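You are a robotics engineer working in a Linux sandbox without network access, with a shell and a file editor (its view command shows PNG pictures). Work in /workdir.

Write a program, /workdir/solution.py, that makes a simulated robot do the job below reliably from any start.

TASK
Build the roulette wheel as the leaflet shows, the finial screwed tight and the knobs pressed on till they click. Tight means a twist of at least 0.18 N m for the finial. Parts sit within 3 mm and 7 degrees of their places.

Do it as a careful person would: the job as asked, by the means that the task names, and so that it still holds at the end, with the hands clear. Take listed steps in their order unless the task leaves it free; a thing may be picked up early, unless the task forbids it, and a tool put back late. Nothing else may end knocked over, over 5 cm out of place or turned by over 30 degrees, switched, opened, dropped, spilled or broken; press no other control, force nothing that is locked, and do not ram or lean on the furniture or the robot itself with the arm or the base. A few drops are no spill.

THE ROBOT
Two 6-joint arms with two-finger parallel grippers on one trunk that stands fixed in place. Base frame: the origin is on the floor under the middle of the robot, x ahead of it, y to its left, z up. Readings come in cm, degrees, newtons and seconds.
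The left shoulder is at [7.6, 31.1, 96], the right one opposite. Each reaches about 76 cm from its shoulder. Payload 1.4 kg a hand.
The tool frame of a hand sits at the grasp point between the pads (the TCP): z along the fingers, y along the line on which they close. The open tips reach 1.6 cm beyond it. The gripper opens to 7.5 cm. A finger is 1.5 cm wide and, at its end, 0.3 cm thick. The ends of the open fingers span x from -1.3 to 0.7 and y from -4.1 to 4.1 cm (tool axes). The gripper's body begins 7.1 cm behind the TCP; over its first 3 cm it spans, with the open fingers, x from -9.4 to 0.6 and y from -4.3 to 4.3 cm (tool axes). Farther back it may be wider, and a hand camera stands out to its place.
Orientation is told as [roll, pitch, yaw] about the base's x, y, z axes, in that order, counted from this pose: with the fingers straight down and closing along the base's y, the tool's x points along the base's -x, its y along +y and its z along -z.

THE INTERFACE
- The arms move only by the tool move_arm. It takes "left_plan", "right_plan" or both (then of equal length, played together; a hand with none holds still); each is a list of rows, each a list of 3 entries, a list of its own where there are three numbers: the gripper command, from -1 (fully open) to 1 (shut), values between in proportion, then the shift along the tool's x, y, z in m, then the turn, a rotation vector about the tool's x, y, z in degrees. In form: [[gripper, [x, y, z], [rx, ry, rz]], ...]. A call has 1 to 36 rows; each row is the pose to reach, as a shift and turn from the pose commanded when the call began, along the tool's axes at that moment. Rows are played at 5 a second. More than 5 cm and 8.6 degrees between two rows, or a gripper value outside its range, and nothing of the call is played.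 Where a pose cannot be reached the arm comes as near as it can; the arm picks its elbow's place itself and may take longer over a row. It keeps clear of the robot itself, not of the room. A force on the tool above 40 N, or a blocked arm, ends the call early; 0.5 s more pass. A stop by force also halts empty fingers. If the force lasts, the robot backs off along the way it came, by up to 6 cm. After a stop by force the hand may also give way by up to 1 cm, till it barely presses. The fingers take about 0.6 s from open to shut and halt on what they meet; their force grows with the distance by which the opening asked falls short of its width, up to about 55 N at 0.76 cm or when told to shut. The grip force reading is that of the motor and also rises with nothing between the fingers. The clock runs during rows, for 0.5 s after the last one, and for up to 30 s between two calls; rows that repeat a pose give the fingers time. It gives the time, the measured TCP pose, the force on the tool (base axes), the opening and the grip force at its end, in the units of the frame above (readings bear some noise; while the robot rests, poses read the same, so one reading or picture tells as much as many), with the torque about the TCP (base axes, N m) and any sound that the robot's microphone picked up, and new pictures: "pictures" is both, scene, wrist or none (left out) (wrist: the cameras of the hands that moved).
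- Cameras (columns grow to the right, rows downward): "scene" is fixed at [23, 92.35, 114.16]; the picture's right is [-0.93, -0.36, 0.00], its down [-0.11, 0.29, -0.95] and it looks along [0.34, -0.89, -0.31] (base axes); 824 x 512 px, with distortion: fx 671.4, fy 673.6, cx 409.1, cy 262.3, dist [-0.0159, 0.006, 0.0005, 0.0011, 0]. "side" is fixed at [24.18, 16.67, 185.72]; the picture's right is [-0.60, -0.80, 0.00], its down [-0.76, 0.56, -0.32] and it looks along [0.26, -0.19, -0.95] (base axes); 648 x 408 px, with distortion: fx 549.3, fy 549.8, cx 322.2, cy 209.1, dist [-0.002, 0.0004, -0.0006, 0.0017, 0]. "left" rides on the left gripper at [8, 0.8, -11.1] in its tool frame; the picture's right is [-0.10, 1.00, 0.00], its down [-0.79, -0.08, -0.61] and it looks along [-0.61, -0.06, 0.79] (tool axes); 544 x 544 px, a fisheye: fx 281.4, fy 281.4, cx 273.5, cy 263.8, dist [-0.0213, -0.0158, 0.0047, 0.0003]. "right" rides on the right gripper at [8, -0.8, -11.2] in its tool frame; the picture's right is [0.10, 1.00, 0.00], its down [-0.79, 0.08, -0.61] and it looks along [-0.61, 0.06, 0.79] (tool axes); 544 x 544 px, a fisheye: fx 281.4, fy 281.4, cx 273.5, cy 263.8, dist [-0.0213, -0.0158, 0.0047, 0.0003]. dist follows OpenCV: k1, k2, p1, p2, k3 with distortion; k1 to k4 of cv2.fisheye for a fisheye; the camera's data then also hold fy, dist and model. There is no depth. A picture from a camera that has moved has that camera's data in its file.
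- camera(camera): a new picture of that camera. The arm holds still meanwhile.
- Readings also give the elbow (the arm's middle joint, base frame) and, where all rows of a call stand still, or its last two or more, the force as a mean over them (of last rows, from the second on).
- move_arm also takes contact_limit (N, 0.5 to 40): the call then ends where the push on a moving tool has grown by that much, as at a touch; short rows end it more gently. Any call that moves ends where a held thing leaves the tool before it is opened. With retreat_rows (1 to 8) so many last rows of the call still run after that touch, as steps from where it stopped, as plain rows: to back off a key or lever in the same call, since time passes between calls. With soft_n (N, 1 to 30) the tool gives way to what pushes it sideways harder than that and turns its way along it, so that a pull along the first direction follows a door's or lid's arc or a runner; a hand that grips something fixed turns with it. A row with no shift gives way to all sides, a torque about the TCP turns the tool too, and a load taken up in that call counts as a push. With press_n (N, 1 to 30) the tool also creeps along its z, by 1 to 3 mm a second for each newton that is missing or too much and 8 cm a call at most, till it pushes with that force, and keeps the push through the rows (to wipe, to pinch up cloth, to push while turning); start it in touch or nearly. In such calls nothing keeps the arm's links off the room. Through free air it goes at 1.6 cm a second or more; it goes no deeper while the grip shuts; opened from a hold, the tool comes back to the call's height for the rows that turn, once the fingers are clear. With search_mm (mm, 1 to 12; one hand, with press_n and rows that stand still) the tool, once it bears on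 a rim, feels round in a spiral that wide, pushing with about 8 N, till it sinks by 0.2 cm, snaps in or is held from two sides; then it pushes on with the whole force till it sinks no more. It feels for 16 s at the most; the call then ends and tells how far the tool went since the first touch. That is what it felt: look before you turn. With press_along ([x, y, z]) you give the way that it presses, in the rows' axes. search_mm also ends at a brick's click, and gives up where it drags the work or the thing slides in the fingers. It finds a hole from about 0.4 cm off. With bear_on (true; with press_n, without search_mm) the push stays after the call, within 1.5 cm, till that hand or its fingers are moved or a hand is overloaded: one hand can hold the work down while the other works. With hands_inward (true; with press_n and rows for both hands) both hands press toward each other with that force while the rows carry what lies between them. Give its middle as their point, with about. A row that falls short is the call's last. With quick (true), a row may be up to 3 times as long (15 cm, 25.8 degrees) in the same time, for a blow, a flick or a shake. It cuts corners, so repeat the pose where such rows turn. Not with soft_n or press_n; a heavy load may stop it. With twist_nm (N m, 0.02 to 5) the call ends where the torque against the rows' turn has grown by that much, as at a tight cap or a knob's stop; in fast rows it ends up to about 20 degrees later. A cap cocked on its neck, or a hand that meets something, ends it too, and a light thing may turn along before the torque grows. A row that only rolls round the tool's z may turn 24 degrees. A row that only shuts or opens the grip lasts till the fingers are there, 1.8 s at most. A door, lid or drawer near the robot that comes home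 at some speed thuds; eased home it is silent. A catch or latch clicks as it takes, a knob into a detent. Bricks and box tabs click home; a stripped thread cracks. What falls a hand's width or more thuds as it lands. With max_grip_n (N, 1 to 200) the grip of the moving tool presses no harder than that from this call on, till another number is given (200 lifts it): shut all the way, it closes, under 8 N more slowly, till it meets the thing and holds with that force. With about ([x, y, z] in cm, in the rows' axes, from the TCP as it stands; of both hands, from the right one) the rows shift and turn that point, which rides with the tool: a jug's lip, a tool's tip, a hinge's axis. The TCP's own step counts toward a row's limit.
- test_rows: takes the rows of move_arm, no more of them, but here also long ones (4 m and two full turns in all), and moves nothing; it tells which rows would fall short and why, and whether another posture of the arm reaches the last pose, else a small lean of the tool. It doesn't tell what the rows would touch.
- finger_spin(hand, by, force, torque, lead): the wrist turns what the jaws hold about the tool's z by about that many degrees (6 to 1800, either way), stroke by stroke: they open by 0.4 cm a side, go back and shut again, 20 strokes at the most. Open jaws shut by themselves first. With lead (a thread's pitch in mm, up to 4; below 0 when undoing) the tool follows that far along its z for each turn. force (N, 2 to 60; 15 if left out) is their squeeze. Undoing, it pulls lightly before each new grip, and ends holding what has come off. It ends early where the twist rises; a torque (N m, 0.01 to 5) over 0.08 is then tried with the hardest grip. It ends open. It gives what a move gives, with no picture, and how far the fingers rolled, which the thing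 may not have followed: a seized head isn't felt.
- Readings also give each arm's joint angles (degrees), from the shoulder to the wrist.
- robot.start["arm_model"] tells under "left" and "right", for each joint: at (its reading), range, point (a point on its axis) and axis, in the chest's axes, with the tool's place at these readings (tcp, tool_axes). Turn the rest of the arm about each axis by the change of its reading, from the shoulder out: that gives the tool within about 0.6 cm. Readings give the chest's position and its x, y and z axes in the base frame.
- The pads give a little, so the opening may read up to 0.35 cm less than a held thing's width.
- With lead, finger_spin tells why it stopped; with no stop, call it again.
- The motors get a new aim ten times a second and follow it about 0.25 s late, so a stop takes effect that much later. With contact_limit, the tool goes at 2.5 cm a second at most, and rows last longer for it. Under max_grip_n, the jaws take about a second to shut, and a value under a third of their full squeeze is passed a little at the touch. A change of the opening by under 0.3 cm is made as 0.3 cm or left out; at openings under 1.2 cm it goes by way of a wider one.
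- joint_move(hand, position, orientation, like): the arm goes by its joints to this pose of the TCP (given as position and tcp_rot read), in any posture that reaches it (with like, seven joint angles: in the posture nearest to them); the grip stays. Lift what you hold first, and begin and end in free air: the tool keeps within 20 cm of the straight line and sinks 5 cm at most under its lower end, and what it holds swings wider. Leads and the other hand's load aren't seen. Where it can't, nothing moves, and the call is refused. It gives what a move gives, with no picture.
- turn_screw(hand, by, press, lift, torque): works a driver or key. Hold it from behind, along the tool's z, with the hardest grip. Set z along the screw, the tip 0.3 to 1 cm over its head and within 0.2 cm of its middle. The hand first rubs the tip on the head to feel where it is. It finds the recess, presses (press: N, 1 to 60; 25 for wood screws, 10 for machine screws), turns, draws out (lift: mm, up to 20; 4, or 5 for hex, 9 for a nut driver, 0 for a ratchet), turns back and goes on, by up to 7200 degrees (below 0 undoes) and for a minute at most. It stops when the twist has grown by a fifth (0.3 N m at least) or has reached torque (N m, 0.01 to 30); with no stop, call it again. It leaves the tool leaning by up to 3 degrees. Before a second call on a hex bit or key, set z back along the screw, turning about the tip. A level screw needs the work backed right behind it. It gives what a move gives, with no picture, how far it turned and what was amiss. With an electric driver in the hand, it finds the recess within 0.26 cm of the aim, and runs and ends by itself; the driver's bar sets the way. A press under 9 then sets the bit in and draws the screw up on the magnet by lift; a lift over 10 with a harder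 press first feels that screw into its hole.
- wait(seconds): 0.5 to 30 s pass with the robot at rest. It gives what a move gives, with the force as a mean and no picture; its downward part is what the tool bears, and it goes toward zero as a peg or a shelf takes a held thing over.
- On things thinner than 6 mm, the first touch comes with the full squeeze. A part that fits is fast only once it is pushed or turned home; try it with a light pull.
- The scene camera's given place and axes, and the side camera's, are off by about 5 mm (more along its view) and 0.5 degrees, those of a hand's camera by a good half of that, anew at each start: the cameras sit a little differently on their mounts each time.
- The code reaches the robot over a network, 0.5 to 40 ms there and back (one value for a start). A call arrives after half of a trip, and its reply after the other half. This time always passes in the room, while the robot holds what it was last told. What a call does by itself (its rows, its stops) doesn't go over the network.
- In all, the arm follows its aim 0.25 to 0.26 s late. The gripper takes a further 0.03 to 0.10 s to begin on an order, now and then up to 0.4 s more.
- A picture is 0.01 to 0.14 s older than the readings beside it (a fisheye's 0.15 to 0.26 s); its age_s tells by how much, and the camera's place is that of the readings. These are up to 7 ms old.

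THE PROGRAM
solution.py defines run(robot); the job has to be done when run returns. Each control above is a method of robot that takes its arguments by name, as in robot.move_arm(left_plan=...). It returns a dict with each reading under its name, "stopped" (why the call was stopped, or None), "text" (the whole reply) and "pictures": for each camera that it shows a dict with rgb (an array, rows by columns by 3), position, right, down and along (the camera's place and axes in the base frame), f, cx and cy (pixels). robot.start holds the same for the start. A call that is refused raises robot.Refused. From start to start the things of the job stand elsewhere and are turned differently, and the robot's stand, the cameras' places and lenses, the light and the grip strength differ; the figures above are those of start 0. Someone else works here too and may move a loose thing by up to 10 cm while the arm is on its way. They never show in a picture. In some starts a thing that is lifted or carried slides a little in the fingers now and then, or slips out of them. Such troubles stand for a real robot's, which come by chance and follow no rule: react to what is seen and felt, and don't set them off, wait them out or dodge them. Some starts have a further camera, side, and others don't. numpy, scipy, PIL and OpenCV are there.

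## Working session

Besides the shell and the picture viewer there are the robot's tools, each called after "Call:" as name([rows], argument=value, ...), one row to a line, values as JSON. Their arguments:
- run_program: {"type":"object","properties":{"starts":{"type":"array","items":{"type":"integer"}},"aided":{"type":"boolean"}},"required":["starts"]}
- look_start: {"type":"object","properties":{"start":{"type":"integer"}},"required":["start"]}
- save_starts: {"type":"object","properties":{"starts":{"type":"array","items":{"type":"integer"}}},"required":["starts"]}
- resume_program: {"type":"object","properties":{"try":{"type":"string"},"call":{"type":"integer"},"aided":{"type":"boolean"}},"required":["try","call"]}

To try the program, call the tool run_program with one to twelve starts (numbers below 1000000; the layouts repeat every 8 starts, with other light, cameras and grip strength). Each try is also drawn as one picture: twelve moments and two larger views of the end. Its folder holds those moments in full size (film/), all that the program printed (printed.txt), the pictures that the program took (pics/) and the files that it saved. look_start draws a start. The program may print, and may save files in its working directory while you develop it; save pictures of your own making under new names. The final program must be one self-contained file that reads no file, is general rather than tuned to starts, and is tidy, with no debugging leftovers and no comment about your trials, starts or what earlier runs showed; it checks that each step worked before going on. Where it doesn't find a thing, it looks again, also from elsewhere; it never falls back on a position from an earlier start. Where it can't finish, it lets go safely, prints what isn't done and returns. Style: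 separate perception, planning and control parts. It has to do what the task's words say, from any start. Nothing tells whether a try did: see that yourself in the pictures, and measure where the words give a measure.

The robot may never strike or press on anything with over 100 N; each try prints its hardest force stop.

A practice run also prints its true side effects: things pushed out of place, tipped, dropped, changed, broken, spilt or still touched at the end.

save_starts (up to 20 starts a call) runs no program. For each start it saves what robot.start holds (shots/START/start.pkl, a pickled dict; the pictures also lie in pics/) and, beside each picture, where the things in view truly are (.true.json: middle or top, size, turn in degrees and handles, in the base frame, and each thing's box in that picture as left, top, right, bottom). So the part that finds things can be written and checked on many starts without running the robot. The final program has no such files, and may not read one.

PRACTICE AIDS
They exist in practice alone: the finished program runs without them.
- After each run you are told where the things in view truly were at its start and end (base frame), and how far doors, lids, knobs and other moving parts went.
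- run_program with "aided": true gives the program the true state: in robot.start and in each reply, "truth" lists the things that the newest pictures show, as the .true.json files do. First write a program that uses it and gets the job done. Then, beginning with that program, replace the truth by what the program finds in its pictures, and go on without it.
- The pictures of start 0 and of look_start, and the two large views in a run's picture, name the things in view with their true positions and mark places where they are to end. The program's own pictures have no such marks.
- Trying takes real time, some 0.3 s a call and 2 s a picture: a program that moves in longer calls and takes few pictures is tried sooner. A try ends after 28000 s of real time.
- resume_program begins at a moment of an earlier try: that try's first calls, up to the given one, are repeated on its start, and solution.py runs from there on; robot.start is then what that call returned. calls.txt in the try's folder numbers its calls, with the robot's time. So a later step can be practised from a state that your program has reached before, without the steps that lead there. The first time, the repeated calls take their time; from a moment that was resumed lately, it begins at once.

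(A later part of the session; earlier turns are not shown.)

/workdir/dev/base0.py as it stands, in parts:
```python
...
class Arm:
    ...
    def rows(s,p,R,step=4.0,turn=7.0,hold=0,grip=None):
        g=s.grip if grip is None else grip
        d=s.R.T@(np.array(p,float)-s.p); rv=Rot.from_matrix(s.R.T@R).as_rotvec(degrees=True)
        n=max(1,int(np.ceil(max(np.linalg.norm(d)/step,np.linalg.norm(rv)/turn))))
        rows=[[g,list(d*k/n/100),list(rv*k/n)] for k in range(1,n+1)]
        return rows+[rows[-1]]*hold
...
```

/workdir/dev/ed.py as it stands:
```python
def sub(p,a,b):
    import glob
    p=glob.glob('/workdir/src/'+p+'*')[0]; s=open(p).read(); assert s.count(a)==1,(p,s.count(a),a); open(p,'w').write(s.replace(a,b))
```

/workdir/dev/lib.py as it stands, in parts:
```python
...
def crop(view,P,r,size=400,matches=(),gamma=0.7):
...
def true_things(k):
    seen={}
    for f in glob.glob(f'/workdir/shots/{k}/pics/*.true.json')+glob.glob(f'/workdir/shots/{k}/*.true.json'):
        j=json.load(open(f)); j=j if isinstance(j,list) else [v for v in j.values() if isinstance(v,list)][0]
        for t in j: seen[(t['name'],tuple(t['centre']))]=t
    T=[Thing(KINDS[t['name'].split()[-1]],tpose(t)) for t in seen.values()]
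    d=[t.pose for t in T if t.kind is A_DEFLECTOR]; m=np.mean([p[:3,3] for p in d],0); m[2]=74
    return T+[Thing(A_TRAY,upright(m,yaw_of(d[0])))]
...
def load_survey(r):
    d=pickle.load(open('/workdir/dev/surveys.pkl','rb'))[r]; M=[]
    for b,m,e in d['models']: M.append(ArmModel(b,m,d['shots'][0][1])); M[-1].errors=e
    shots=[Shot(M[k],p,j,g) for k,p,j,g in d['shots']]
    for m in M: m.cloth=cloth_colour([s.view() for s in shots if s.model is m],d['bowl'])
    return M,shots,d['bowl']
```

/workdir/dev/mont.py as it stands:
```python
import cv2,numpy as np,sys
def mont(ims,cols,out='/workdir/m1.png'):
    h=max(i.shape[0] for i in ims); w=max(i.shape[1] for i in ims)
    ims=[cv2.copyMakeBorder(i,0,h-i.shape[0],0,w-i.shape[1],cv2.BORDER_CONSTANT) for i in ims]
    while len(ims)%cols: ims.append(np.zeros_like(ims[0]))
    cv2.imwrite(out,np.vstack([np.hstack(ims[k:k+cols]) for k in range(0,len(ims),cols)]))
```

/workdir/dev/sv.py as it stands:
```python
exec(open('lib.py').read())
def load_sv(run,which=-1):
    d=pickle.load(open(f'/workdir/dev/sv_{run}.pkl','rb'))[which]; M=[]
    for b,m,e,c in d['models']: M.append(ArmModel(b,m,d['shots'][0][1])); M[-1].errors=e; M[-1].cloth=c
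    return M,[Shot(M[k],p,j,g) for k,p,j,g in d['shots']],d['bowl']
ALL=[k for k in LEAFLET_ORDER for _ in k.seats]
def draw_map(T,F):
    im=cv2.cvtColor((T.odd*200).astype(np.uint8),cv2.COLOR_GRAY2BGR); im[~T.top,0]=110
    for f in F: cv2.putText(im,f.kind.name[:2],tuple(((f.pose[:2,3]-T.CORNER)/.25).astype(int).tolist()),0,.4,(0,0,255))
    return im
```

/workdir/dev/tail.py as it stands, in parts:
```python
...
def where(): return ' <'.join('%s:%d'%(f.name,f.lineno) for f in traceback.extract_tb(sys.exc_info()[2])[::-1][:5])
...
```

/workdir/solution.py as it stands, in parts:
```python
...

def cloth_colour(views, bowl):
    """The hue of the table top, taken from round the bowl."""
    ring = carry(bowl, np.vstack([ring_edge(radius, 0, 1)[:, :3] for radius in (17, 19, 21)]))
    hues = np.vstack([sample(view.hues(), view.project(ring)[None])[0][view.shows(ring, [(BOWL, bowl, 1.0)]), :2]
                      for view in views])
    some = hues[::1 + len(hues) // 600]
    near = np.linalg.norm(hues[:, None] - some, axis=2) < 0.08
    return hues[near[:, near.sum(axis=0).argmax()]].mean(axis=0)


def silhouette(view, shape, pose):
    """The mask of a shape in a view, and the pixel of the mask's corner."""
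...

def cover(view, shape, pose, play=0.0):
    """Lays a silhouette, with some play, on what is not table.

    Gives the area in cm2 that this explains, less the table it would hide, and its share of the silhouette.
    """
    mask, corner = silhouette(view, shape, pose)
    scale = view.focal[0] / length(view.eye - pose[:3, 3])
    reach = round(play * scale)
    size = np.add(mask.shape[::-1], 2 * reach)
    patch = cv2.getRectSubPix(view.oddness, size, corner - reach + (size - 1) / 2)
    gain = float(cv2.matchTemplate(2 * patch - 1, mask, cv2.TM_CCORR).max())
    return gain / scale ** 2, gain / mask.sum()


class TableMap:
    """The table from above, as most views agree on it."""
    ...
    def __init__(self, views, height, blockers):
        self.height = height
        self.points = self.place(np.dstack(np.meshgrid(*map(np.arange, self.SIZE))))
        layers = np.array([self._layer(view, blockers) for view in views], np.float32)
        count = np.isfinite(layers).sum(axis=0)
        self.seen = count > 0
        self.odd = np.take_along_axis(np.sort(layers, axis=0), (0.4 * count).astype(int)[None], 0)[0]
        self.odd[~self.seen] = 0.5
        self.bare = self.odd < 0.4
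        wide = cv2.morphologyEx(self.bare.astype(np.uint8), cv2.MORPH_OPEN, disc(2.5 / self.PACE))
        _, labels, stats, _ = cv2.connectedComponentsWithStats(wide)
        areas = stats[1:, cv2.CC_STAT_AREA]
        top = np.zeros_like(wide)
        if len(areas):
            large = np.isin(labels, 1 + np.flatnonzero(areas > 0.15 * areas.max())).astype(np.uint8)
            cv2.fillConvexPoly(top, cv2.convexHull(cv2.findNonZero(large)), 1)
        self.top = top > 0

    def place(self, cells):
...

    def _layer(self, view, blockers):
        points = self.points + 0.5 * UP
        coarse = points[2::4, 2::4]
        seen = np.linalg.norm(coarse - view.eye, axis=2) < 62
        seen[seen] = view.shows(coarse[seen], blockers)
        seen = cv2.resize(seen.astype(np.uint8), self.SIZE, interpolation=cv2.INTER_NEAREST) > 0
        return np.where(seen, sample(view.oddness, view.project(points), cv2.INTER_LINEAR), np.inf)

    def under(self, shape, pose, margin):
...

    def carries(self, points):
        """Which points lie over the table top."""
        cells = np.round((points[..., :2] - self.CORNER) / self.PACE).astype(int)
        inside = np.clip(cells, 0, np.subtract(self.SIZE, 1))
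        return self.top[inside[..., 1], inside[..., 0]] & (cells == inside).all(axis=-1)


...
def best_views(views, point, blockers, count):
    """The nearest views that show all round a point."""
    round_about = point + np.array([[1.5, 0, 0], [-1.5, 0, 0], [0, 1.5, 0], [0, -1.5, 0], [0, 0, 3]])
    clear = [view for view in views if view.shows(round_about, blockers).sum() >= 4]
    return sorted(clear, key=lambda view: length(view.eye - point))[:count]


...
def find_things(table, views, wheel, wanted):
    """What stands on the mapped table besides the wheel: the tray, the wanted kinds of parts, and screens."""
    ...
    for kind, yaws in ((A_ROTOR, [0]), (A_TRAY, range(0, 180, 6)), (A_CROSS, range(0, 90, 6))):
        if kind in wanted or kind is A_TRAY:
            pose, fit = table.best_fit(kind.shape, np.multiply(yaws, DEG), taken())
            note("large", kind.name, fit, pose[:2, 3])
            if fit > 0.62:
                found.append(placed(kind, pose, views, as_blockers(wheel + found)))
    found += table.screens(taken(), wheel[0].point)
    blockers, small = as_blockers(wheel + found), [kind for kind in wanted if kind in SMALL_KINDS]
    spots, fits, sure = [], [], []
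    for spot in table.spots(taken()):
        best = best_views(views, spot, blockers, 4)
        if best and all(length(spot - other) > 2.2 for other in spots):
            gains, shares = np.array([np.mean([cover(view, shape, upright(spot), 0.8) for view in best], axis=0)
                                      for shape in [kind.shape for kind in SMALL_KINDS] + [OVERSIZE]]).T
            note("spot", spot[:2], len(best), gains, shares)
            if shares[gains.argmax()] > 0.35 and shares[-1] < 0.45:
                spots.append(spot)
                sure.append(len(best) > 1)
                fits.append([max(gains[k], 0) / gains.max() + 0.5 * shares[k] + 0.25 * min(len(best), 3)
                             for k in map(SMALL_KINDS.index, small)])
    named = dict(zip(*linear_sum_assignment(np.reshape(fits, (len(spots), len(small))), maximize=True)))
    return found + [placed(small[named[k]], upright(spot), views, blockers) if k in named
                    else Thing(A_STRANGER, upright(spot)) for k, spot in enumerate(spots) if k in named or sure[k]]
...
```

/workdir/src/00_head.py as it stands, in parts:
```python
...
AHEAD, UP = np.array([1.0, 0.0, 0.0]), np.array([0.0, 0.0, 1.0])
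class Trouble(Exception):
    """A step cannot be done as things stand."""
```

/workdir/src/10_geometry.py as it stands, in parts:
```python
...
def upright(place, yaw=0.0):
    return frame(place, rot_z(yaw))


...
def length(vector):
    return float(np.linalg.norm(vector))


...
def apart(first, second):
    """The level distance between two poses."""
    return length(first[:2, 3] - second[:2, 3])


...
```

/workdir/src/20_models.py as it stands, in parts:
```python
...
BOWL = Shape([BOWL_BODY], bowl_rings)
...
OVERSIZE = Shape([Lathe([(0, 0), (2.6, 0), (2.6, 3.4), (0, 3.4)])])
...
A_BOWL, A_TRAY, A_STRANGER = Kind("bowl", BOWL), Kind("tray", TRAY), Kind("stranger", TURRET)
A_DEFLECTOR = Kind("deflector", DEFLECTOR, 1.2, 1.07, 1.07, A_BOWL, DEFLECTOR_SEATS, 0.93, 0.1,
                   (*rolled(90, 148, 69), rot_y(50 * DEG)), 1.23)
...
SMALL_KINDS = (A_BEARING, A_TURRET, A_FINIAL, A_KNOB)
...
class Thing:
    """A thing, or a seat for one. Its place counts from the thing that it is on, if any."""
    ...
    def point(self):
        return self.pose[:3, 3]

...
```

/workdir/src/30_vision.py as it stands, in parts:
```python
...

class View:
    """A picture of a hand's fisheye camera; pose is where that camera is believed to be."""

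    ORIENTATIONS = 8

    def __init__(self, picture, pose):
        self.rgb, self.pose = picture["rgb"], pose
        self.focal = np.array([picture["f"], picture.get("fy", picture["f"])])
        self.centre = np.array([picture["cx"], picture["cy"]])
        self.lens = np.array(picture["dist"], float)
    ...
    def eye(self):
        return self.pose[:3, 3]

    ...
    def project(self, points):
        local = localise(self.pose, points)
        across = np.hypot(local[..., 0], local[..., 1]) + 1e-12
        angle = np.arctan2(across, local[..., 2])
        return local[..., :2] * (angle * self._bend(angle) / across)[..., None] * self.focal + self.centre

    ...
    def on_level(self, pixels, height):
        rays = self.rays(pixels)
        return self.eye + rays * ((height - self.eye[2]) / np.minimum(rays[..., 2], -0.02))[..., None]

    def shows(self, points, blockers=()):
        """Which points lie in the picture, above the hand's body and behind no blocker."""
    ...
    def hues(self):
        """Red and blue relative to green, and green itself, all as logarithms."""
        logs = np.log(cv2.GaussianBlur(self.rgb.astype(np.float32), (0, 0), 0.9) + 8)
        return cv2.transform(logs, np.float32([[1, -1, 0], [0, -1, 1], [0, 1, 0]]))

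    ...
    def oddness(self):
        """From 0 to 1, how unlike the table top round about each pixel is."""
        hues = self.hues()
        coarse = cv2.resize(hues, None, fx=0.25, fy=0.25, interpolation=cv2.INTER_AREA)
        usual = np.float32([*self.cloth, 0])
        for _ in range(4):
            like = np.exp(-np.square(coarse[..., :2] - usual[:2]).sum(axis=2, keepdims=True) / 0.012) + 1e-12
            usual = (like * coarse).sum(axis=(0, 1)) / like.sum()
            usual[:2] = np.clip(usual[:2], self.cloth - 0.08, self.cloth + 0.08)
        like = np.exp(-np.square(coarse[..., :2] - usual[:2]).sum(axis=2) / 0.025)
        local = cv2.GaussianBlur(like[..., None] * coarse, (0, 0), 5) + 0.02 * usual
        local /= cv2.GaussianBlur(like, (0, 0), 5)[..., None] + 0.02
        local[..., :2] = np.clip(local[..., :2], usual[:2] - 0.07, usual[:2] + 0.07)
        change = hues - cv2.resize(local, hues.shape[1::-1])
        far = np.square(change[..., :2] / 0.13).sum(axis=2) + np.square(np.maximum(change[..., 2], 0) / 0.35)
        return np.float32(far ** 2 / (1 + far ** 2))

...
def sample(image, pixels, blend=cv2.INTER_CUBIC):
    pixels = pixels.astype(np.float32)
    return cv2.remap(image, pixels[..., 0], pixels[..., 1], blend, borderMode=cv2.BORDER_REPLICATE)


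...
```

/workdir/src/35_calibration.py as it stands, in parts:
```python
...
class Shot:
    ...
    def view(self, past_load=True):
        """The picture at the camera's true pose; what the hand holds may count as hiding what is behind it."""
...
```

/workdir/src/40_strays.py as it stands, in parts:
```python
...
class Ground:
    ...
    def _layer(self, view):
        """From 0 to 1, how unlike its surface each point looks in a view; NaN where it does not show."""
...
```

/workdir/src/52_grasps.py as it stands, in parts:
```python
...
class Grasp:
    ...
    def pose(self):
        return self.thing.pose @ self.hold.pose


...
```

View /workdir/m1.png

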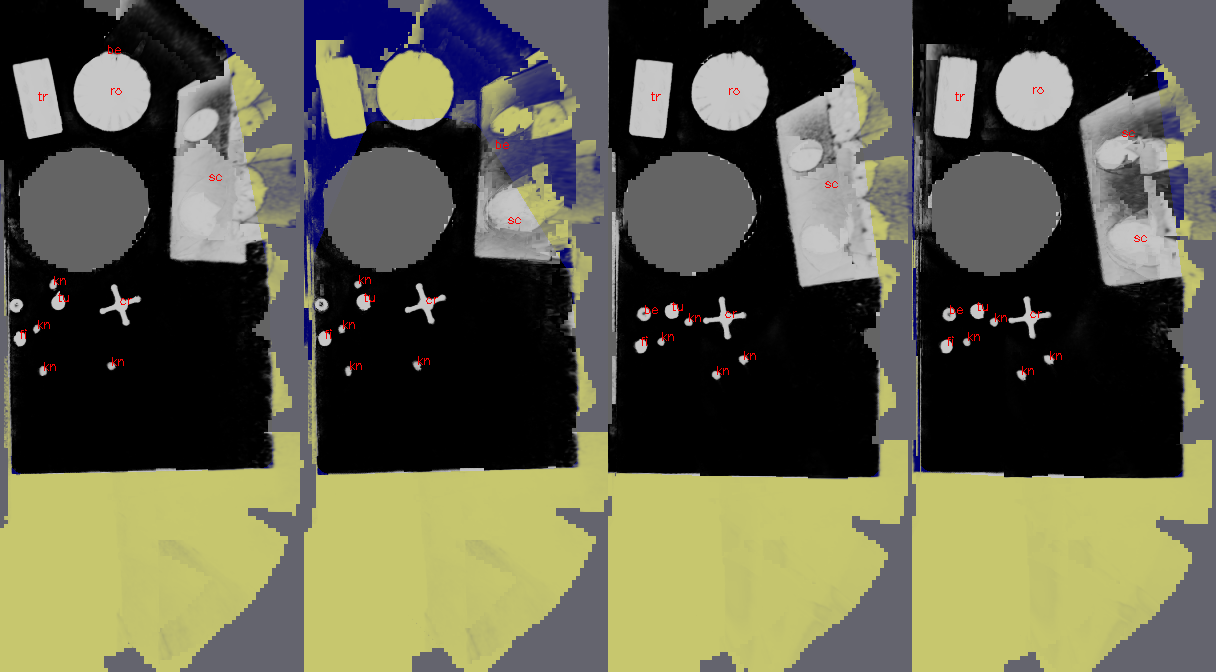

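```bash
cd /workdir; grep -E "TROUBLE|STOPPED|SHORT|REFUSED|SLID|END|Traceback" runs/04[34]*/notes.txt | cut -c1-200; cat dev/t17.out
```

```text
runs/043_start112/notes.txt:[635 969s] TROUBLE a place is out of reach aim_for:1931 <paced:1963 <follow:1960 <travel:2016 <surround:2305
runs/043_start112/notes.txt:[784 1208s] TROUBLE a place is out of reach aim_for:1931 <paced:1963 <follow:1960 <travel:2016 <surround:2305
runs/043_start112/notes.txt:[804 1235s] TROUBLE a place is out of reach aim_for:1931 <paced:1963 <follow:1960 <travel:2016 <go:2021
runs/043_start112/notes.txt:[877 1384s] TROUBLE a knob does not click on click_on:2268 <seat:2225 <put:2195 <fetch:2517 <advance:2502
runs/043_start112/notes.txt:[896 1421s] TROUBLE a knob does not click on click_on:2268 <seat:2225 <put:2195 <finish_carry:2528 <advance:2496
runs/043_start112/notes.txt:[914 1462s] TROUBLE a knob does not click on click_on:2268 <seat:2225 <put:2195 <finish_carry:2528 <advance:2496
runs/043_start112/notes.txt:[927 1480s] TROUBLE a place is out of reach aim_for:1931 <paced:1963 <follow:1960 <travel:2016 <surround:2305
runs/043_start112/notes.txt:[1014 1607s] TROUBLE a place is out of reach aim_for:1931 <paced:1963 <follow:1960 <travel:2016 <surround:2305
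runs/043_start112/notes.txt:[1036 1635s] TROUBLE a place is out of reach aim_for:1931 <paced:1963 <settle:1974 <rise:2031 <spin:2418
runs/043_start112/notes.txt:[1037 1636s] TROUBLE a place is out of reach aim_for:1931 <paced:1963 <settle:1974 <rise:2031 <back_off:2572
runs/043_start112/notes.txt:[1038 1636s] TROUBLE a place is out of reach aim_for:1931 <paced:1963 <settle:1974 <rise:2031 <back_off:2572
runs/043_start112/notes.txt:[1040 1638s] END
runs/043_start113/notes.txt:[112 188s] TROUBLE a place is out of reach aim_for:1931 <paced:1963 <settle:1974 <seat:2221 <put:2195
runs/043_start113/notes.txt:[345 491s] TROUBLE the bearing is not to be found look:2121 <approach:2138 <take:2161 <fetch:2516 <advance:2502
runs/043_start113/notes.txt:[379 527s] TROUBLE the bearing is not to be found fetch:2507 <advance:2502 <build:2484
runs/043_start113/notes.txt:[413 570s] TROUBLE the bearing is not to be found fetch:2507 <advance:2502 <build:2484
runs/043_start113/notes.txt:[447 610s] TROUBLE the bearing is not to be found fetch:2507 <advance:2502 <build:2484
runs/043_start113/notes.txt:[481 650s] TROUBLE the bearing is not to be found fetch:2507 <advance:2502 <build:2484
runs/043_start113/notes.txt:[515 690s] TROUBLE the bearing is not to be found fetch:2507 <advance:2502 <build:2484
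runs/043_start113/notes.txt:[549 731s] TROUBLE the bearing is not to be found fetch:2507 <advance:2502 <build:2484
runs/043_start113/notes.txt:[583 769s] TROUBLE the bearing is not to be found fetch:2507 <advance:2502 <build:2484
runs/043_start113/notes.txt:[617 808s] TROUBLE the bearing is not to be found fetch:2507 <advance:2502 <build:2484
runs/043_start113/notes.txt:[651 847s] TROUBLE the bearing is not to be found fetch:2507 <advance:2502 <build:2484
runs/043_start113/notes.txt:[652 850s] END
runs/043_start114/notes.txt:[256 342s] TROUBLE the bearing is not to be found fetch:2507 <advance:2502 <build:2484
runs/043_start114/notes.txt:[366 514s] TROUBLE the bearing does not go into its seat enter:2251 <seat:2223 <put:2195 <fetch:2517 <advance:2502
runs/043_start114/notes.txt:[383 564s] TROUBLE the bearing does not go into its seat enter:2251 <seat:2223 <put:2195 <finish_carry:2528 <advance:2496
runs/043_start114/notes.txt:[399 615s] TROUBLE the bearing does not go into its seat enter:2251 <seat:2223 <put:2195 <finish_carry:2528 <advance:2496
runs/043_start114/notes.txt:[401 618s] TROUBLE a place cannot be got at route:1423 <travel:2015 <go:2021 <set_down:2200 <put:2193
runs/043_start114/notes.txt:[403 620s] TROUBLE a place cannot be got at route:1423 <travel:2015 <go:2021 <set_down:2200 <put:2193
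runs/043_start114/notes.txt:[405 623s] TROUBLE a place cannot be got at route:1423 <travel:2015 <go:2021 <set_down:2200 <put:2193
runs/043_start114/notes.txt:[407 626s] TROUBLE a place cannot be got at route:1423 <travel:2015 <go:2021 <set_down:2200 <put:2193
runs/043_start114/notes.txt:[409 628s] TROUBLE a place cannot be got at route:1423 <travel:2015 <go:2021 <set_down:2200 <put:2193
runs/043_start114/notes.txt:[532 795s] TROUBLE the finial is not to be found look:2121 <approach:2148 <take:2161 <fetch:2516 <advance:2502
runs/043_start114/notes.txt:[877 1408s] END
runs/043_start115/notes.txt:[61 111s] SHORT right hand out of reach, approached as far as the arm can: row 4 (row 4: the arm would meet the robot's body; short by 0.4 cm and 1.0 degrees)
runs/043_start115/notes.txt:[81 148s] STOPPED move_arm stopped in row 8 (right hand): the held thing left the tool; the commanded pose is now the measured one
runs/043_start115/notes.txt:[81 148s] TROUBLE the deflector slipped out of the fingers play:1954 <follow:1960 <travel:2016 <go:2021 <seat:2219
runs/043_start115/notes.txt:[118 187s] TROUBLE the deflector is not to be found approach:2145 <take:2161 <fetch:2516 <advance:2502 <build:2484
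runs/043_start115/notes.txt:[276 367s] TROUBLE the deflector is not to be found fetch:2507 <advance:2502 <build:2484
runs/043_start115/notes.txt:[325 435s] TROUBLE the deflector is not to be found approach:2145 <take:2161 <fetch:2516 <advance:2502 <build:2484
runs/043_start115/notes.txt:[330 439s] TROUBLE the deflector is not to be found approach:2145 <take:2161 <fetch:2516 <advance:2502 <build:2484
runs/043_start115/notes.txt:[332 440s] TROUBLE the deflector is not to be found fetch:2507 <advance:2502 <build:2484
runs/043_start115/notes.txt:[369 487s] TROUBLE the deflector is not to be found approach:2145 <take:2161 <fetch:2516 <advance:2502 <build:2484
runs/043_start115/notes.txt:[374 491s] TROUBLE the deflector is not to be found approach:2145 <take:2161 <fetch:2516 <advance:2502 <build:2484
runs/043_start115/notes.txt:[376 492s] TROUBLE the deflector is not to be found fetch:2507 <advance:2502 <build:2484
runs/043_start115/notes.txt:[410 530s] TROUBLE the deflector is not to be found fetch:2507 <advance:2502 <build:2484
runs/043_start115/notes.txt:[447 584s] TROUBLE the deflector is not to be found approach:2145 <take:2161 <fetch:2516 <advance:2502 <build:2484
runs/043_start115/notes.txt:[448 585s] END
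runs/043_start116/notes.txt:[718 1186s] TROUBLE the bowl is not to be found find_cross:2436 <present_pin:2557 <advance:2501 <build:2484
runs/043_start116/notes.txt:[732 1208s] TROUBLE the bowl is not to be found find_cross:2436 <present_pin:2557 <advance:2501 <build:2484
runs/043_start116/notes.txt:[746 1229s] TROUBLE the bowl is not to be found find_cross:2436 <present_pin:2557 <advance:2501 <build:2484
runs/043_start116/notes.txt:[781 1283s] TROUBLE the bowl is not to be found find_cross:2436 <present_pin:2557 <advance:2501 <build:2484
runs/043_start116/notes.txt:[795 1304s] TROUBLE the bowl is not to be found find_cross:2436 <present_pin:2557 <advance:2501 <build:2484
runs/043_start116/notes.txt:[809 1323s] TROUBLE the bowl is not to be found find_cross:2436 <present_pin:2557 <advance:2501 <build:2484
runs/043_start116/notes.txt:[823 1343s] TROUBLE the bowl is not to be found find_cross:2436 <present_pin:2557 <advance:2501 <build:2484
runs/043_start116/notes.txt:[837 1362s] TROUBLE the bowl is not to be found find_cross:2436 <present_pin:2557 <advance:2501 <build:2484
runs/043_start116/notes.txt:[851 1381s] TROUBLE the bowl is not to be found find_cross:2436 <present_pin:2557 <advance:2501 <build:2484
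runs/043_start116/notes.txt:[865 1399s] TROUBLE the bowl is not to be found find_cross:2436 <present_pin:2557 <advance:2501 <build:2484
runs/043_start116/notes.txt:[879 1418s] TROUBLE the bowl is not to be found find_cross:2436 <present_pin:2557 <advance:2501 <build:2484
runs/043_start116/notes.txt:[880 1419s] END
runs/043_start117/notes.txt:[598 1002s] TROUBLE a knob does not click on click_on:2268 <seat:2225 <put:2195 <fetch:2517 <advance:2502
runs/043_start117/notes.txt:[682 1205s] TROUBLE the knob does not go into its seat enter:2251 <seat:2223 <put:2195 <fetch:2517 <advance:2502
runs/043_start117/notes.txt:[696 1277s] TROUBLE the knob does not go into its seat enter:2251 <seat:2223 <put:2195 <finish_carry:2528 <advance:2496
runs/043_start117/notes.txt:[701 1286s] TROUBLE the cross is not to be found look:2121 <seat:2220 <put:2195 <finish_carry:2528 <advance:2496
runs/043_start117/notes.txt:[703 1289s] TROUBLE the bowl is nowhere to be seen seek_bowl:2100 <recover:2579 <build:2483
runs/043_start117/notes.txt:[722 1315s] TROUBLE the bowl is not to be found find_cross:2436 <present_pin:2557 <advance:2501 <build:2484
runs/043_start117/notes.txt:[736 1335s] TROUBLE the bowl is not to be found find_cross:2436 <present_pin:2557 <advance:2501 <build:2484
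runs/043_start117/notes.txt:[777 1397s] END
runs/044_start119/notes.txt:[668 1956s] END
runs/044_start121/notes.txt:[122 999s] TROUBLE the deflector does not go into its seat seat:2332 <put:2298 <fetch:2631 <advance:2613 <build:2595
runs/044_start121/notes.txt:[649 1963s] TROUBLE there is no free way for the arm route:1472 <travel:2119 <go:2125 <seat:2322 <put:2298
runs/044_start121/notes.txt:[651 1967s] TROUBLE there is no free way for the arm route:1472 <travel:2119 <go:2125 <seat:2322 <put:2298
runs/044_start121/notes.txt:[653 1971s] TROUBLE there is no free way for the arm route:1472 <travel:2119 <go:2125 <seat:2322 <put:2298
runs/044_start121/notes.txt:[719 2092s] TROUBLE the knob is not to be found approach:2251 <take:2261 <fetch:2630 <advance:2613 <build:2595
runs/044_start121/notes.txt:[759 2141s] TROUBLE the knob is not to be found approach:2251 <take:2261 <fetch:2630 <advance:2613 <build:2595
runs/044_start121/notes.txt:[799 2191s] TROUBLE the knob is not to be found approach:2251 <take:2261 <fetch:2630 <advance:2613 <build:2595
runs/044_start121/notes.txt:[839 2243s] TROUBLE the knob is not to be found approach:2251 <take:2261 <fetch:2630 <advance:2613 <build:2595
runs/044_start121/notes.txt:[879 2293s] TROUBLE the knob is not to be found approach:2251 <take:2261 <fetch:2630 <advance:2613 <build:2595
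runs/044_start121/notes.txt:[919 2344s] TROUBLE the knob is not to be found approach:2251 <take:2261 <fetch:2630 <advance:2613 <build:2595
runs/044_start121/notes.txt:[959 2397s] TROUBLE the knob is not to be found approach:2251 <take:2261 <fetch:2630 <advance:2613 <build:2595
runs/044_start121/notes.txt:[960 2398s] END
runs/044_start122/notes.txt:[44 154s] SHORT left hand out of reach, approached as far as the arm can: row 5 (row 5: the arm would meet the other arm; short by 3.5 cm and 3.0 degrees)
runs/044_start127/notes.txt:[295 1229s] TROUBLE the rotor is not to be found look:2227 <approach:2249 <take:2261 <fetch:2630 <advance:2613
runs/044_start127/notes.txt:[694 1968s] SLID 0.84 0.44 [-0.2  -0.01  0.21  0.12 -3.79 -0.02]
runs/044_start127/notes.txt:[709 1999s] END
runs/044_start128/notes.txt:[806 2173s] END
runs/044_start129/notes.txt:[352 1341s] TROUBLE the turret is not to be found look:2227 <approach:2249 <take:2261 <fetch:2630 <advance:2613
runs/044_start129/notes.txt:[446 1483s] SLID 0.90 0.84 [ 0.33  0.14  1.68 -2.76 -0.46  0.67]
runs/044_start129/notes.txt:[688 1988s] TROUBLE there is no free way for the arm route:1472 <travel:2119 <go:2125 <seat:2322 <put:2298
runs/044_start129/notes.txt:[690 1992s] TROUBLE there is no free way for the arm route:1472 <travel:2119 <go:2125 <seat:2322 <put:2298
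runs/044_start129/notes.txt:[692 1997s] TROUBLE there is no free way for the arm route:1472 <travel:2119 <go:2125 <seat:2322 <put:2298
runs/044_start129/notes.txt:[694 2001s] TROUBLE there is no free way for the arm route:1472 <travel:2119 <go:2125 <set_down:2303 <put:2296
runs/044_start129/notes.txt:[723 2048s] SLID 0.85 0.40 [ 0.13  0.01 -0.31 -0.13  1.16  0.01]
runs/044_start129/notes.txt:[731 2071s] SLID 0.94 0.43 [-0.3  -0.02  0.28 -0.05 -4.76  0.  ]
runs/044_start129/notes.txt:[773 2162s] TROUBLE the knob is not to be found approach:2251 <take:2261 <fetch:2630 <advance:2613 <build:2595
runs/044_start129/notes.txt:[813 2214s] TROUBLE the knob is not to be found approach:2251 <take:2261 <fetch:2630 <advance:2613 <build:2595
runs/044_start129/notes.txt:[853 2263s] TROUBLE the knob is not to be found approach:2251 <take:2261 <fetch:2630 <advance:2613 <build:2595
runs/044_start129/notes.txt:[893 2314s] TROUBLE the knob is not to be found approach:2251 <take:2261 <fetch:2630 <advance:2613 <build:2595
runs/044_start129/notes.txt:[933 2367s] TROUBLE the knob is not to be found approach:2251 <take:2261 <fetch:2630 <advance:2613 <build:2595
runs/044_start129/notes.txt:[973 2425s] TROUBLE the knob is not to be found approach:2251 <take:2261 <fetch:2630 <advance:2613 <build:2595
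runs/044_start129/notes.txt:[974 2426s] END
```

```bash
cd /workdir; cp -r src dev/src_045; cat > /tmp/e.py <<'EOF'
exec(open('/workdir/dev/ed.py').read())
sub('37','''def cover(view, shape, pose, play=0.0):
    """Lays a silhouette, with some play, on what is not table.

    Gives the area in cm2 that this explains, less the table it would hide, and its share of the silhouette.
    """
    mask, corner = silhouette(view, shape, pose)
    scale = view.focal[0] / length(view.eye - pose[:3, 3])
    reach = round(play * scale)
    size = np.add(mask.shape[::-1], 2 * reach)
    patch = cv2.getRectSubPix(view.oddness, size, corner - reach + (size - 1) / 2)
    gain = float(cv2.matchTemplate(2 * patch - 1, mask, cv2.TM_CCORR).max())
    return gain / scale ** 2, gain / mask.sum()
''','''def covers(view, shapes, point, table, blockers):
    """Lays the silhouettes of upright shapes, with some play, on what should be bare table and is not.

    Gives for each the area in cm2 that this explains, less the table it would hide, and its share of the silhouette.
    """
    scale = view.focal[0] / length(view.eye - point)
    reach, half = round(0.8 * scale), round(6 * scale)
    origin = np.round(view.project(point)).astype(int) - half
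    pixels = origin + np.dstack(np.meshgrid(*[np.arange(2 * half + 1)] * 2))
    ground = view.on_level(pixels[::2, ::2], table.height)
    plain = table.carries(ground, 0.7)
    plain[plain] = view.shows(ground[plain], blockers)
    plain = np.kron(plain, np.ones((2, 2), np.float32))[:-1, :-1]
    layers = plain * (2 * sample(view.oddness, pixels, cv2.INTER_NEAREST) - 1), plain
    found = []
    for shape in shapes:
        mask, corner = silhouette(view, shape, upright(point))
        size = np.add(mask.shape[::-1], 2 * reach)
        gains, areas = (cv2.matchTemplate(cv2.getRectSubPix(layer, size, corner - origin - reach + (size - 1) / 2),
                                          mask, cv2.TM_CCORR) for layer in layers)
        found.append((gains.max() / scale ** 2, gains.max() / max(areas.flat[gains.argmax()], 0.6 * mask.sum())))
    return found
''')
sub('37','''        layers = np.array([self._layer(view, blockers) for view in views], np.float32)
        count = np.isfinite(layers).sum(axis=0)
        self.seen = count > 0
        self.odd = np.take_along_axis(np.sort(layers, axis=0), (0.4 * count).astype(int)[None], 0)[0]
        self.odd[~self.seen] = 0.5
''','''        total, odd = sum(self._votes(view, blockers) for view in views)
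        self.seen = total > 0
        self.odd = np.where(self.seen, np.clip(3 * odd / (total + 1e-12) - 1.3, 0, 1), 0.5)
''')
sub('37','''    def _layer(self, view, blockers):
        points = self.points + 0.5 * UP
        coarse = points[2::4, 2::4]
        seen = np.linalg.norm(coarse - view.eye, axis=2) < 62
        seen[seen] = view.shows(coarse[seen], blockers)
        seen = cv2.resize(seen.astype(np.uint8), self.SIZE, interpolation=cv2.INTER_NEAREST) > 0
        return np.where(seen, sample(view.oddness, view.project(points), cv2.INTER_LINEAR), np.inf)
''','''    def _votes(self, view, blockers):
        """How much a view counts for each cell, the more the steeper it looks, and how much of that says not bare."""
        points = self.points + 0.5 * UP
        coarse = points[2::4, 2::4]
        far = np.linalg.norm(coarse - view.eye, axis=2)
        seen = far < 62
        seen[seen] = view.shows(coarse[seen], blockers)
        weights = cv2.resize(seen * ((view.eye[2] - self.height) / far) ** 4, self.SIZE, interpolation=cv2.INTER_NEAREST)
        return np.array([weights, weights * sample(view.oddness, view.project(points), cv2.INTER_LINEAR)])
''')
sub('37','''np.flatnonzero(areas > 0.15 * areas.max())''','''np.flatnonzero(areas * self.PACE ** 2 > 60)''')
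sub('37','''        if len(areas):
            large = np.isin(labels, 1 + np.flatnonzero(areas * self.PACE ** 2 > 60)).astype(np.uint8)
            cv2.fillConvexPoly(top, cv2.convexHull(cv2.findNonZero(large)), 1)
        self.top = top > 0
''','''        large = np.isin(labels, 1 + np.flatnonzero(stats[1:, cv2.CC_STAT_AREA] * self.PACE ** 2 > 60))
        if not large.any():
            raise Trouble("the table is nowhere to be seen")
        top = cv2.fillConvexPoly(np.zeros_like(wide), cv2.convexHull(cv2.findNonZero(large.astype(np.uint8))), 1)
        self.top, self.inland = top > 0, cv2.distanceTransform(top, cv2.DIST_L2, 3) * self.PACE
''')
sub('37','''        areas = stats[1:, cv2.CC_STAT_AREA]
        top = np.zeros_like(wide)
''','')
sub('37','''    def carries(self, points):
        """Which points lie over the table top."""''','''    def carries(self, points, margin=0.0):
        """Which points lie over the table top, and some way from its edge."""''')
sub('37','''return self.top[inside[..., 1], inside[..., 0]] & (cells''','''return (self.inland[inside[..., 1], inside[..., 0]] > margin) & (cells''')
sub('37','''            gains, shares = np.array([np.mean([cover(view, shape, upright(spot), 0.8) for view in best], axis=0)
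                                      for shape in [kind.shape for kind in SMALL_KINDS] + [OVERSIZE]]).T
''','''            gains, shares = np.mean([covers(view, shapes, spot, table, blockers) for view in best], axis=0).T
''')
sub('37','''    spots, fits, sure = [], [], []
''','''    shapes, spots, fits, sure = [kind.shape for kind in SMALL_KINDS] + [OVERSIZE], [], [], []
''')
EOF
python /tmp/e.py; cat dev/t17.out; cat > dev/t19.py <<'EOF'
exec(open('sv.py').read())
NOTES=[]
def note(*a,**k): NOTES.append(a)
ims=[]; verbose='-v' in sys.argv; runs=[a for a in sys.argv[1:] if a!='-v'] or sorted(f[3:-4] for f in glob.glob('sv_*.pkl'))
for run in runs:
  TT=[t for t in true_things(int(run.split('start')[1])%8) if t.kind not in (A_BOWL,A_DEFLECTOR)]
  for w in (0,-1):
    NOTES.clear()
    try: M,shots,B=load_sv(run,w)
    except IndexError: continue
    V=[s.view() for s in shots]; bowl=Thing(A_BOWL,B); t0=time.time()
    T=TableMap(V,B[2,3],[(BOWL,B,.5)]); F=find_things(T,V,[bowl],ALL)
    if w: ims.append(cv2.resize(draw_map(T,F),None,fx=.6,fy=.6,interpolation=cv2.INTER_AREA))
    bad=[]
    for t in TT:
        d=min([apart(t.pose,f.pose) for f in F if f.kind is t.kind]+[99])
        if d>4.5: bad.append(('miss',t.kind.name,t.point[:2].round(1).tolist()))
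    for f in F:
        if f.kind.name!='screen' and min([apart(t.pose,f.pose) for t in TT if f.kind is t.kind]+[99])>4.5: bad.append(('extra',f.kind.name,f.point[:2].round(1).tolist()))
    print(run,w,'%.1fs'%(time.time()-t0),[round(n[2],2) for n in NOTES if n[0]=='large'],sum(f.kind.name=='screen' for f in F),bad,flush=True)
    if verbose:
        for n in NOTES:
            if n[0]=='spot': print('  ',*n[1:])
while len(ims)%8 and len(ims)>8: ims.append(0*ims[0])
cv2.imwrite('../m1.png',np.vstack([np.hstack(ims[k:k+8]) for k in range(0,len(ims),8)]))
EOF
cd dev; python t19.py -v 045_start130
```

```text
045_start130 0 2.0s [0.96, 0.98, 0.99] 1 [('extra', 'knob', [24.6, 8.5]), ('extra', 'knob', [23.0, -1.9])]
   [28.5 -8.5] 4 [ 7.77  9.8   6.59  2.42 -0.64] [0.97 0.99 1.   1.   0.  ]
   [18.75  0.5 ] 3 [ 6.15  6.5   6.72  2.49 -1.28] [ 0.76  0.68  0.99  1.   -0.04]
   [17.5  -7.75] 3 [6.08 4.66 5.34 2.16 0.49] [0.75 0.5  0.8  0.87 0.03]
   [ 44.   -81.25] 1 [-2.92 -2.9  -2.08 -0.74 -6.86] [-0.65 -0.42 -0.46 -0.39 -0.41]
   [ 44.75 -84.  ] 1 [-0.01 -0.01 -0.    0.   -1.2 ] [-0.   -0.   -0.    0.   -0.07]
   [82.25  5.25] 4 [ 0.  -0.  -0.   0.  -0.2] [ 0.   -0.   -0.    0.   -0.01]
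   [41.75  7.25] 4 [ -3.13  -5.22  -1.33   2.07 -19.97] [-0.38 -0.48 -0.19  0.76 -0.77]
   [ 27.25 -12.75] 4 [ -1.81  -1.97  -0.38   2.21 -13.61] [-0.22 -0.19 -0.06  0.83 -0.46]
   [24.75  8.5 ] 4 [ -3.36  -4.91  -0.93   2.16 -23.97] [-0.4  -0.45 -0.14  0.84 -0.8 ]
   [23.   -1.75] 4 [ -2.86  -3.54  -0.87   2.01 -16.59] [-0.38 -0.38 -0.13  0.85 -0.68]
045_start130 -1 3.1s [0.95, 0.97, 0.99] 1 [('extra', 'knob', [25.0, 8.5]), ('extra', 'knob', [23.4, -1.9])]
   [28.75 -8.5 ] 4 [ 7.92 11.07  7.09  2.71  3.07] [0.94 0.98 0.99 1.   0.15]
   [19.   0.5] 3 [ 6.05  6.43  6.72  2.5  -1.11] [ 0.75  0.67  0.99  1.   -0.03]
   [82.75  6.  ] 4 [ 0.01  0.01  0.02  0.04 -0.  ] [ 0.    0.    0.    0.02 -0.  ]
   [81.  -4.5] 4 [-0.23 -0.23 -0.02  0.08 -1.54] [-0.05 -0.03 -0.    0.04 -0.09]
   [16.  25.5] 1 [ 0.    0.    0.    0.   -0.02] [ 0.  0.  0.  0. -0.]
   [17.5 -8. ] 4 [5.69 6.07 4.8  1.83 6.93] [0.75 0.7  0.74 0.79 0.36]
   [16. 20.] 3 [ 0.06  0.06  0.07  0.06 -0.53] [ 0.01  0.01  0.02  0.04 -0.03]
   [ 43.75 -82.25] 4 [1.75 1.7  1.63 0.96 3.14] [0.26 0.27 0.31 0.32 0.23]
   [16.25  0.75] 3 [1.31 1.39 1.13 0.62 1.02] [0.25 0.21 0.28 0.33 0.05]
   [16.   7.5] 2 [ 0.14  0.14  0.13  0.08 -1.67] [ 0.03  0.03  0.04  0.07 -0.09]
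   [42.    7.25] 4 [ -2.96  -5.05  -1.37   2.08 -21.74] [-0.37 -0.49 -0.2   0.76 -0.78]
   [15.75 -4.5 ] 3 [2.94 3.53 2.8  1.45 5.45] [0.53 0.52 0.59 0.71 0.3 ]
   [25.   8.5] 4 [ -3.39  -4.96  -0.96   2.16 -24.01] [-0.4  -0.46 -0.14  0.83 -0.8 ]
   [23.25 -1.75] 4 [ -2.78  -3.5   -0.91   2.   -15.83] [-0.38 -0.39 -0.14  0.84 -0.66]
   [ 27.25 -13.  ] 4 [ -1.61  -3.11  -0.76   2.14 -13.56] [-0.22 -0.3  -0.12  0.81 -0.47]
   [ 15.5  -20.75] 3 [1.76 2.09 1.63 0.93 2.51] [0.28 0.26 0.3  0.38 0.14]
   [ 40.25 -71.  ] 1 [ 0.77 -1.84  0.23  0.67 -9.67] [ 0.15 -0.27  0.05  0.39 -0.54]
```

```bash
cd /workdir/dev; cat > t20.py <<'EOF'
exec(open('sv.py').read())
M,shots,B=load_sv(sys.argv[1]); V=[s.view() for s in shots]; P=np.array([float(sys.argv[2]),float(sys.argv[3]),B[2,3]])
best=best_views(V,P,[(BOWL,B,.2)],4); rows=[]
for v in best:
    print(v.eye)
    a=crop(v,P,8,300); keep=v.rgb; v.rgb=np.dstack([(v.oddness*255).astype(np.uint8)]*3); b=crop(v,P,8,300,gamma=1)
    u=np.dstack(np.meshgrid(np.arange(544),np.arange(544))); g=v.on_level(u,B[2,3]); s=v.shows(g.reshape(-1,3),[(BOWL,B,.2)]).reshape(544,544)
    v.rgb=np.dstack([(s*255).astype(np.uint8)]*3); c=crop(v,P,8,300,gamma=1); b[c[...,0]<128,0]=160; v.rgb=keep
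    rows.append(np.vstack([a,b]))
cv2.imwrite('../m1.png',np.hstack(rows))
EOF
python t20.py 045_start130 17.5 -8
```

```text
[34.08 -5.17 94.36]
[28.82  1.8  96.14]
[ 26.32  -6.18 101.93]
[ 19.7   -7.81 106.85]
```

View /workdir/m1.png

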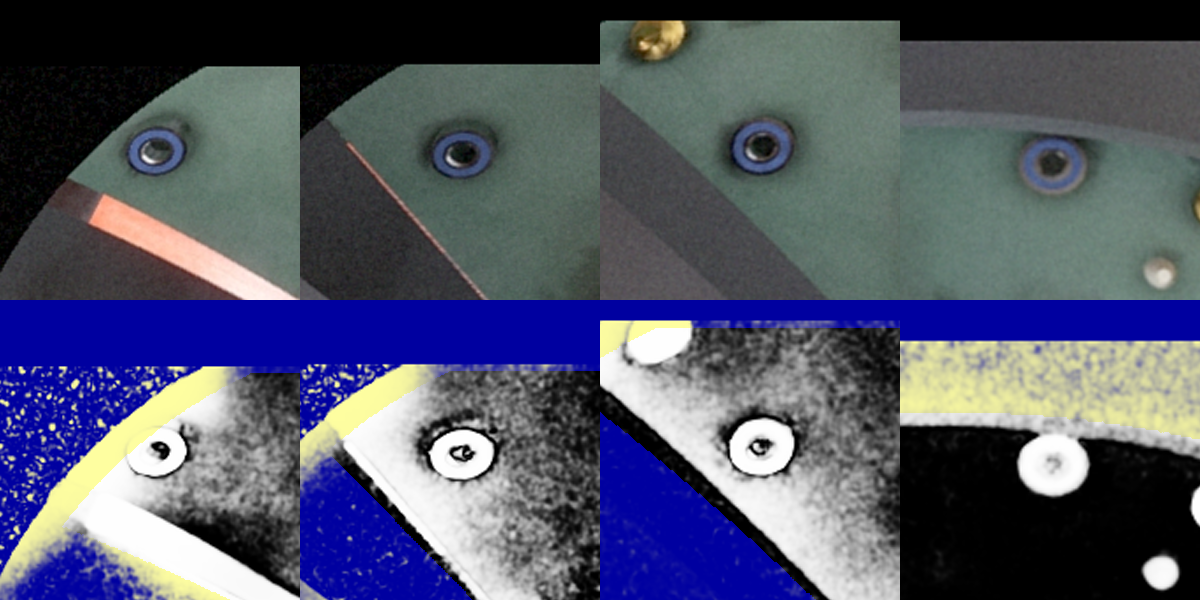

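```bash
cd /workdir; cat > /tmp/e.py <<'EOF'
exec(open('/workdir/dev/ed.py').read())
sub('30','''        usual = np.float32([*self.cloth, 0])
        for _ in range(4):
            like = np.exp(-np.square(coarse[..., :2] - usual[:2]).sum(axis=2, keepdims=True) / 0.012) + 1e-12
            usual = (like * coarse).sum(axis=(0, 1)) / like.sum()
            usual[:2] = np.clip(usual[:2], self.cloth - 0.08, self.cloth + 0.08)
        like = np.exp(-np.square(coarse[..., :2] - usual[:2]).sum(axis=2) / 0.025)
''','''        ground = self.on_level(4 * np.dstack(np.meshgrid(*map(np.arange, coarse.shape[1::-1]))) + 1.5, self.cloth.height)
        plain = (ground[..., 0] > NEAR_EDGE) & (np.linalg.norm(ground - self.eye, axis=2) < 70)
        plain[plain] = self.shows(ground[plain])
        usual = np.float32([*self.cloth.hue, 0])
        for _ in range(4):
            like = plain * np.exp(-np.square(coarse[..., :2] - usual[:2]).sum(axis=2) / 0.012) + 1e-12
            usual = (like[..., None] * coarse).sum(axis=(0, 1)) / like.sum()
            usual[:2] = np.clip(usual[:2], self.cloth.hue - 0.08, self.cloth.hue + 0.08)
        like = plain * np.exp(-np.square(coarse[..., :2] - usual[:2]).sum(axis=2) / 0.025)
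''')
sub('30','''class View:
''','''NEAR_EDGE = 16.0


@dataclass
class Cloth:
    """The table top as one camera sees it."""
    hue: np.ndarray
    height: float


class View:
''')
sub('37','''def cloth_colour(views, bowl):
    """The hue of the table top, taken from round the bowl."""''','''def cloth_round(views, bowl):
    """The table top, as it looks round the bowl."""''')
sub('37','''    return hues[near[:, near.sum(axis=0).argmax()]].mean(axis=0)''','''    return Cloth(hues[near[:, near.sum(axis=0).argmax()]].mean(axis=0), bowl[2, 3])''')
sub('70','cloth_colour(','cloth_round(')
EOF
python /tmp/e.py; sed -i 's/M\[-1\].cloth=c$/M[-1].cloth=Cloth(c,d["bowl"][2,3]) if isinstance(c,np.ndarray) else c/' dev/sv.py; sed -i 's/cloth_colour/cloth_round/' dev/lib.py; cd dev; python t20.py 045_start130 17.5 -8; cat t17.out
```

```text
[34.08 -5.17 94.36]
[28.82  1.8  96.14]
[ 26.32  -6.18 101.93]
[ 19.7   -7.81 106.85]
```

View /workdir/m1.png

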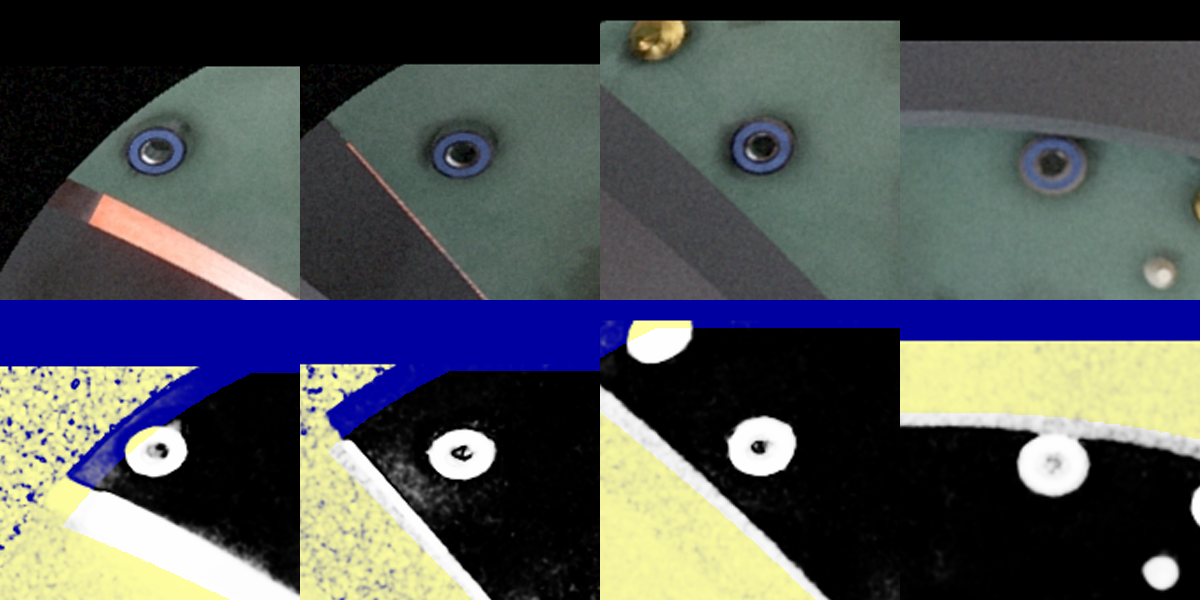

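```bash
cd /workdir/dev; ls sv_*.pkl | wc -l; pgrep -af t17; cat t17.out; sleep 200; ls sv_*.pkl | wc -l; cat t17.out
```

```text
8
16
```

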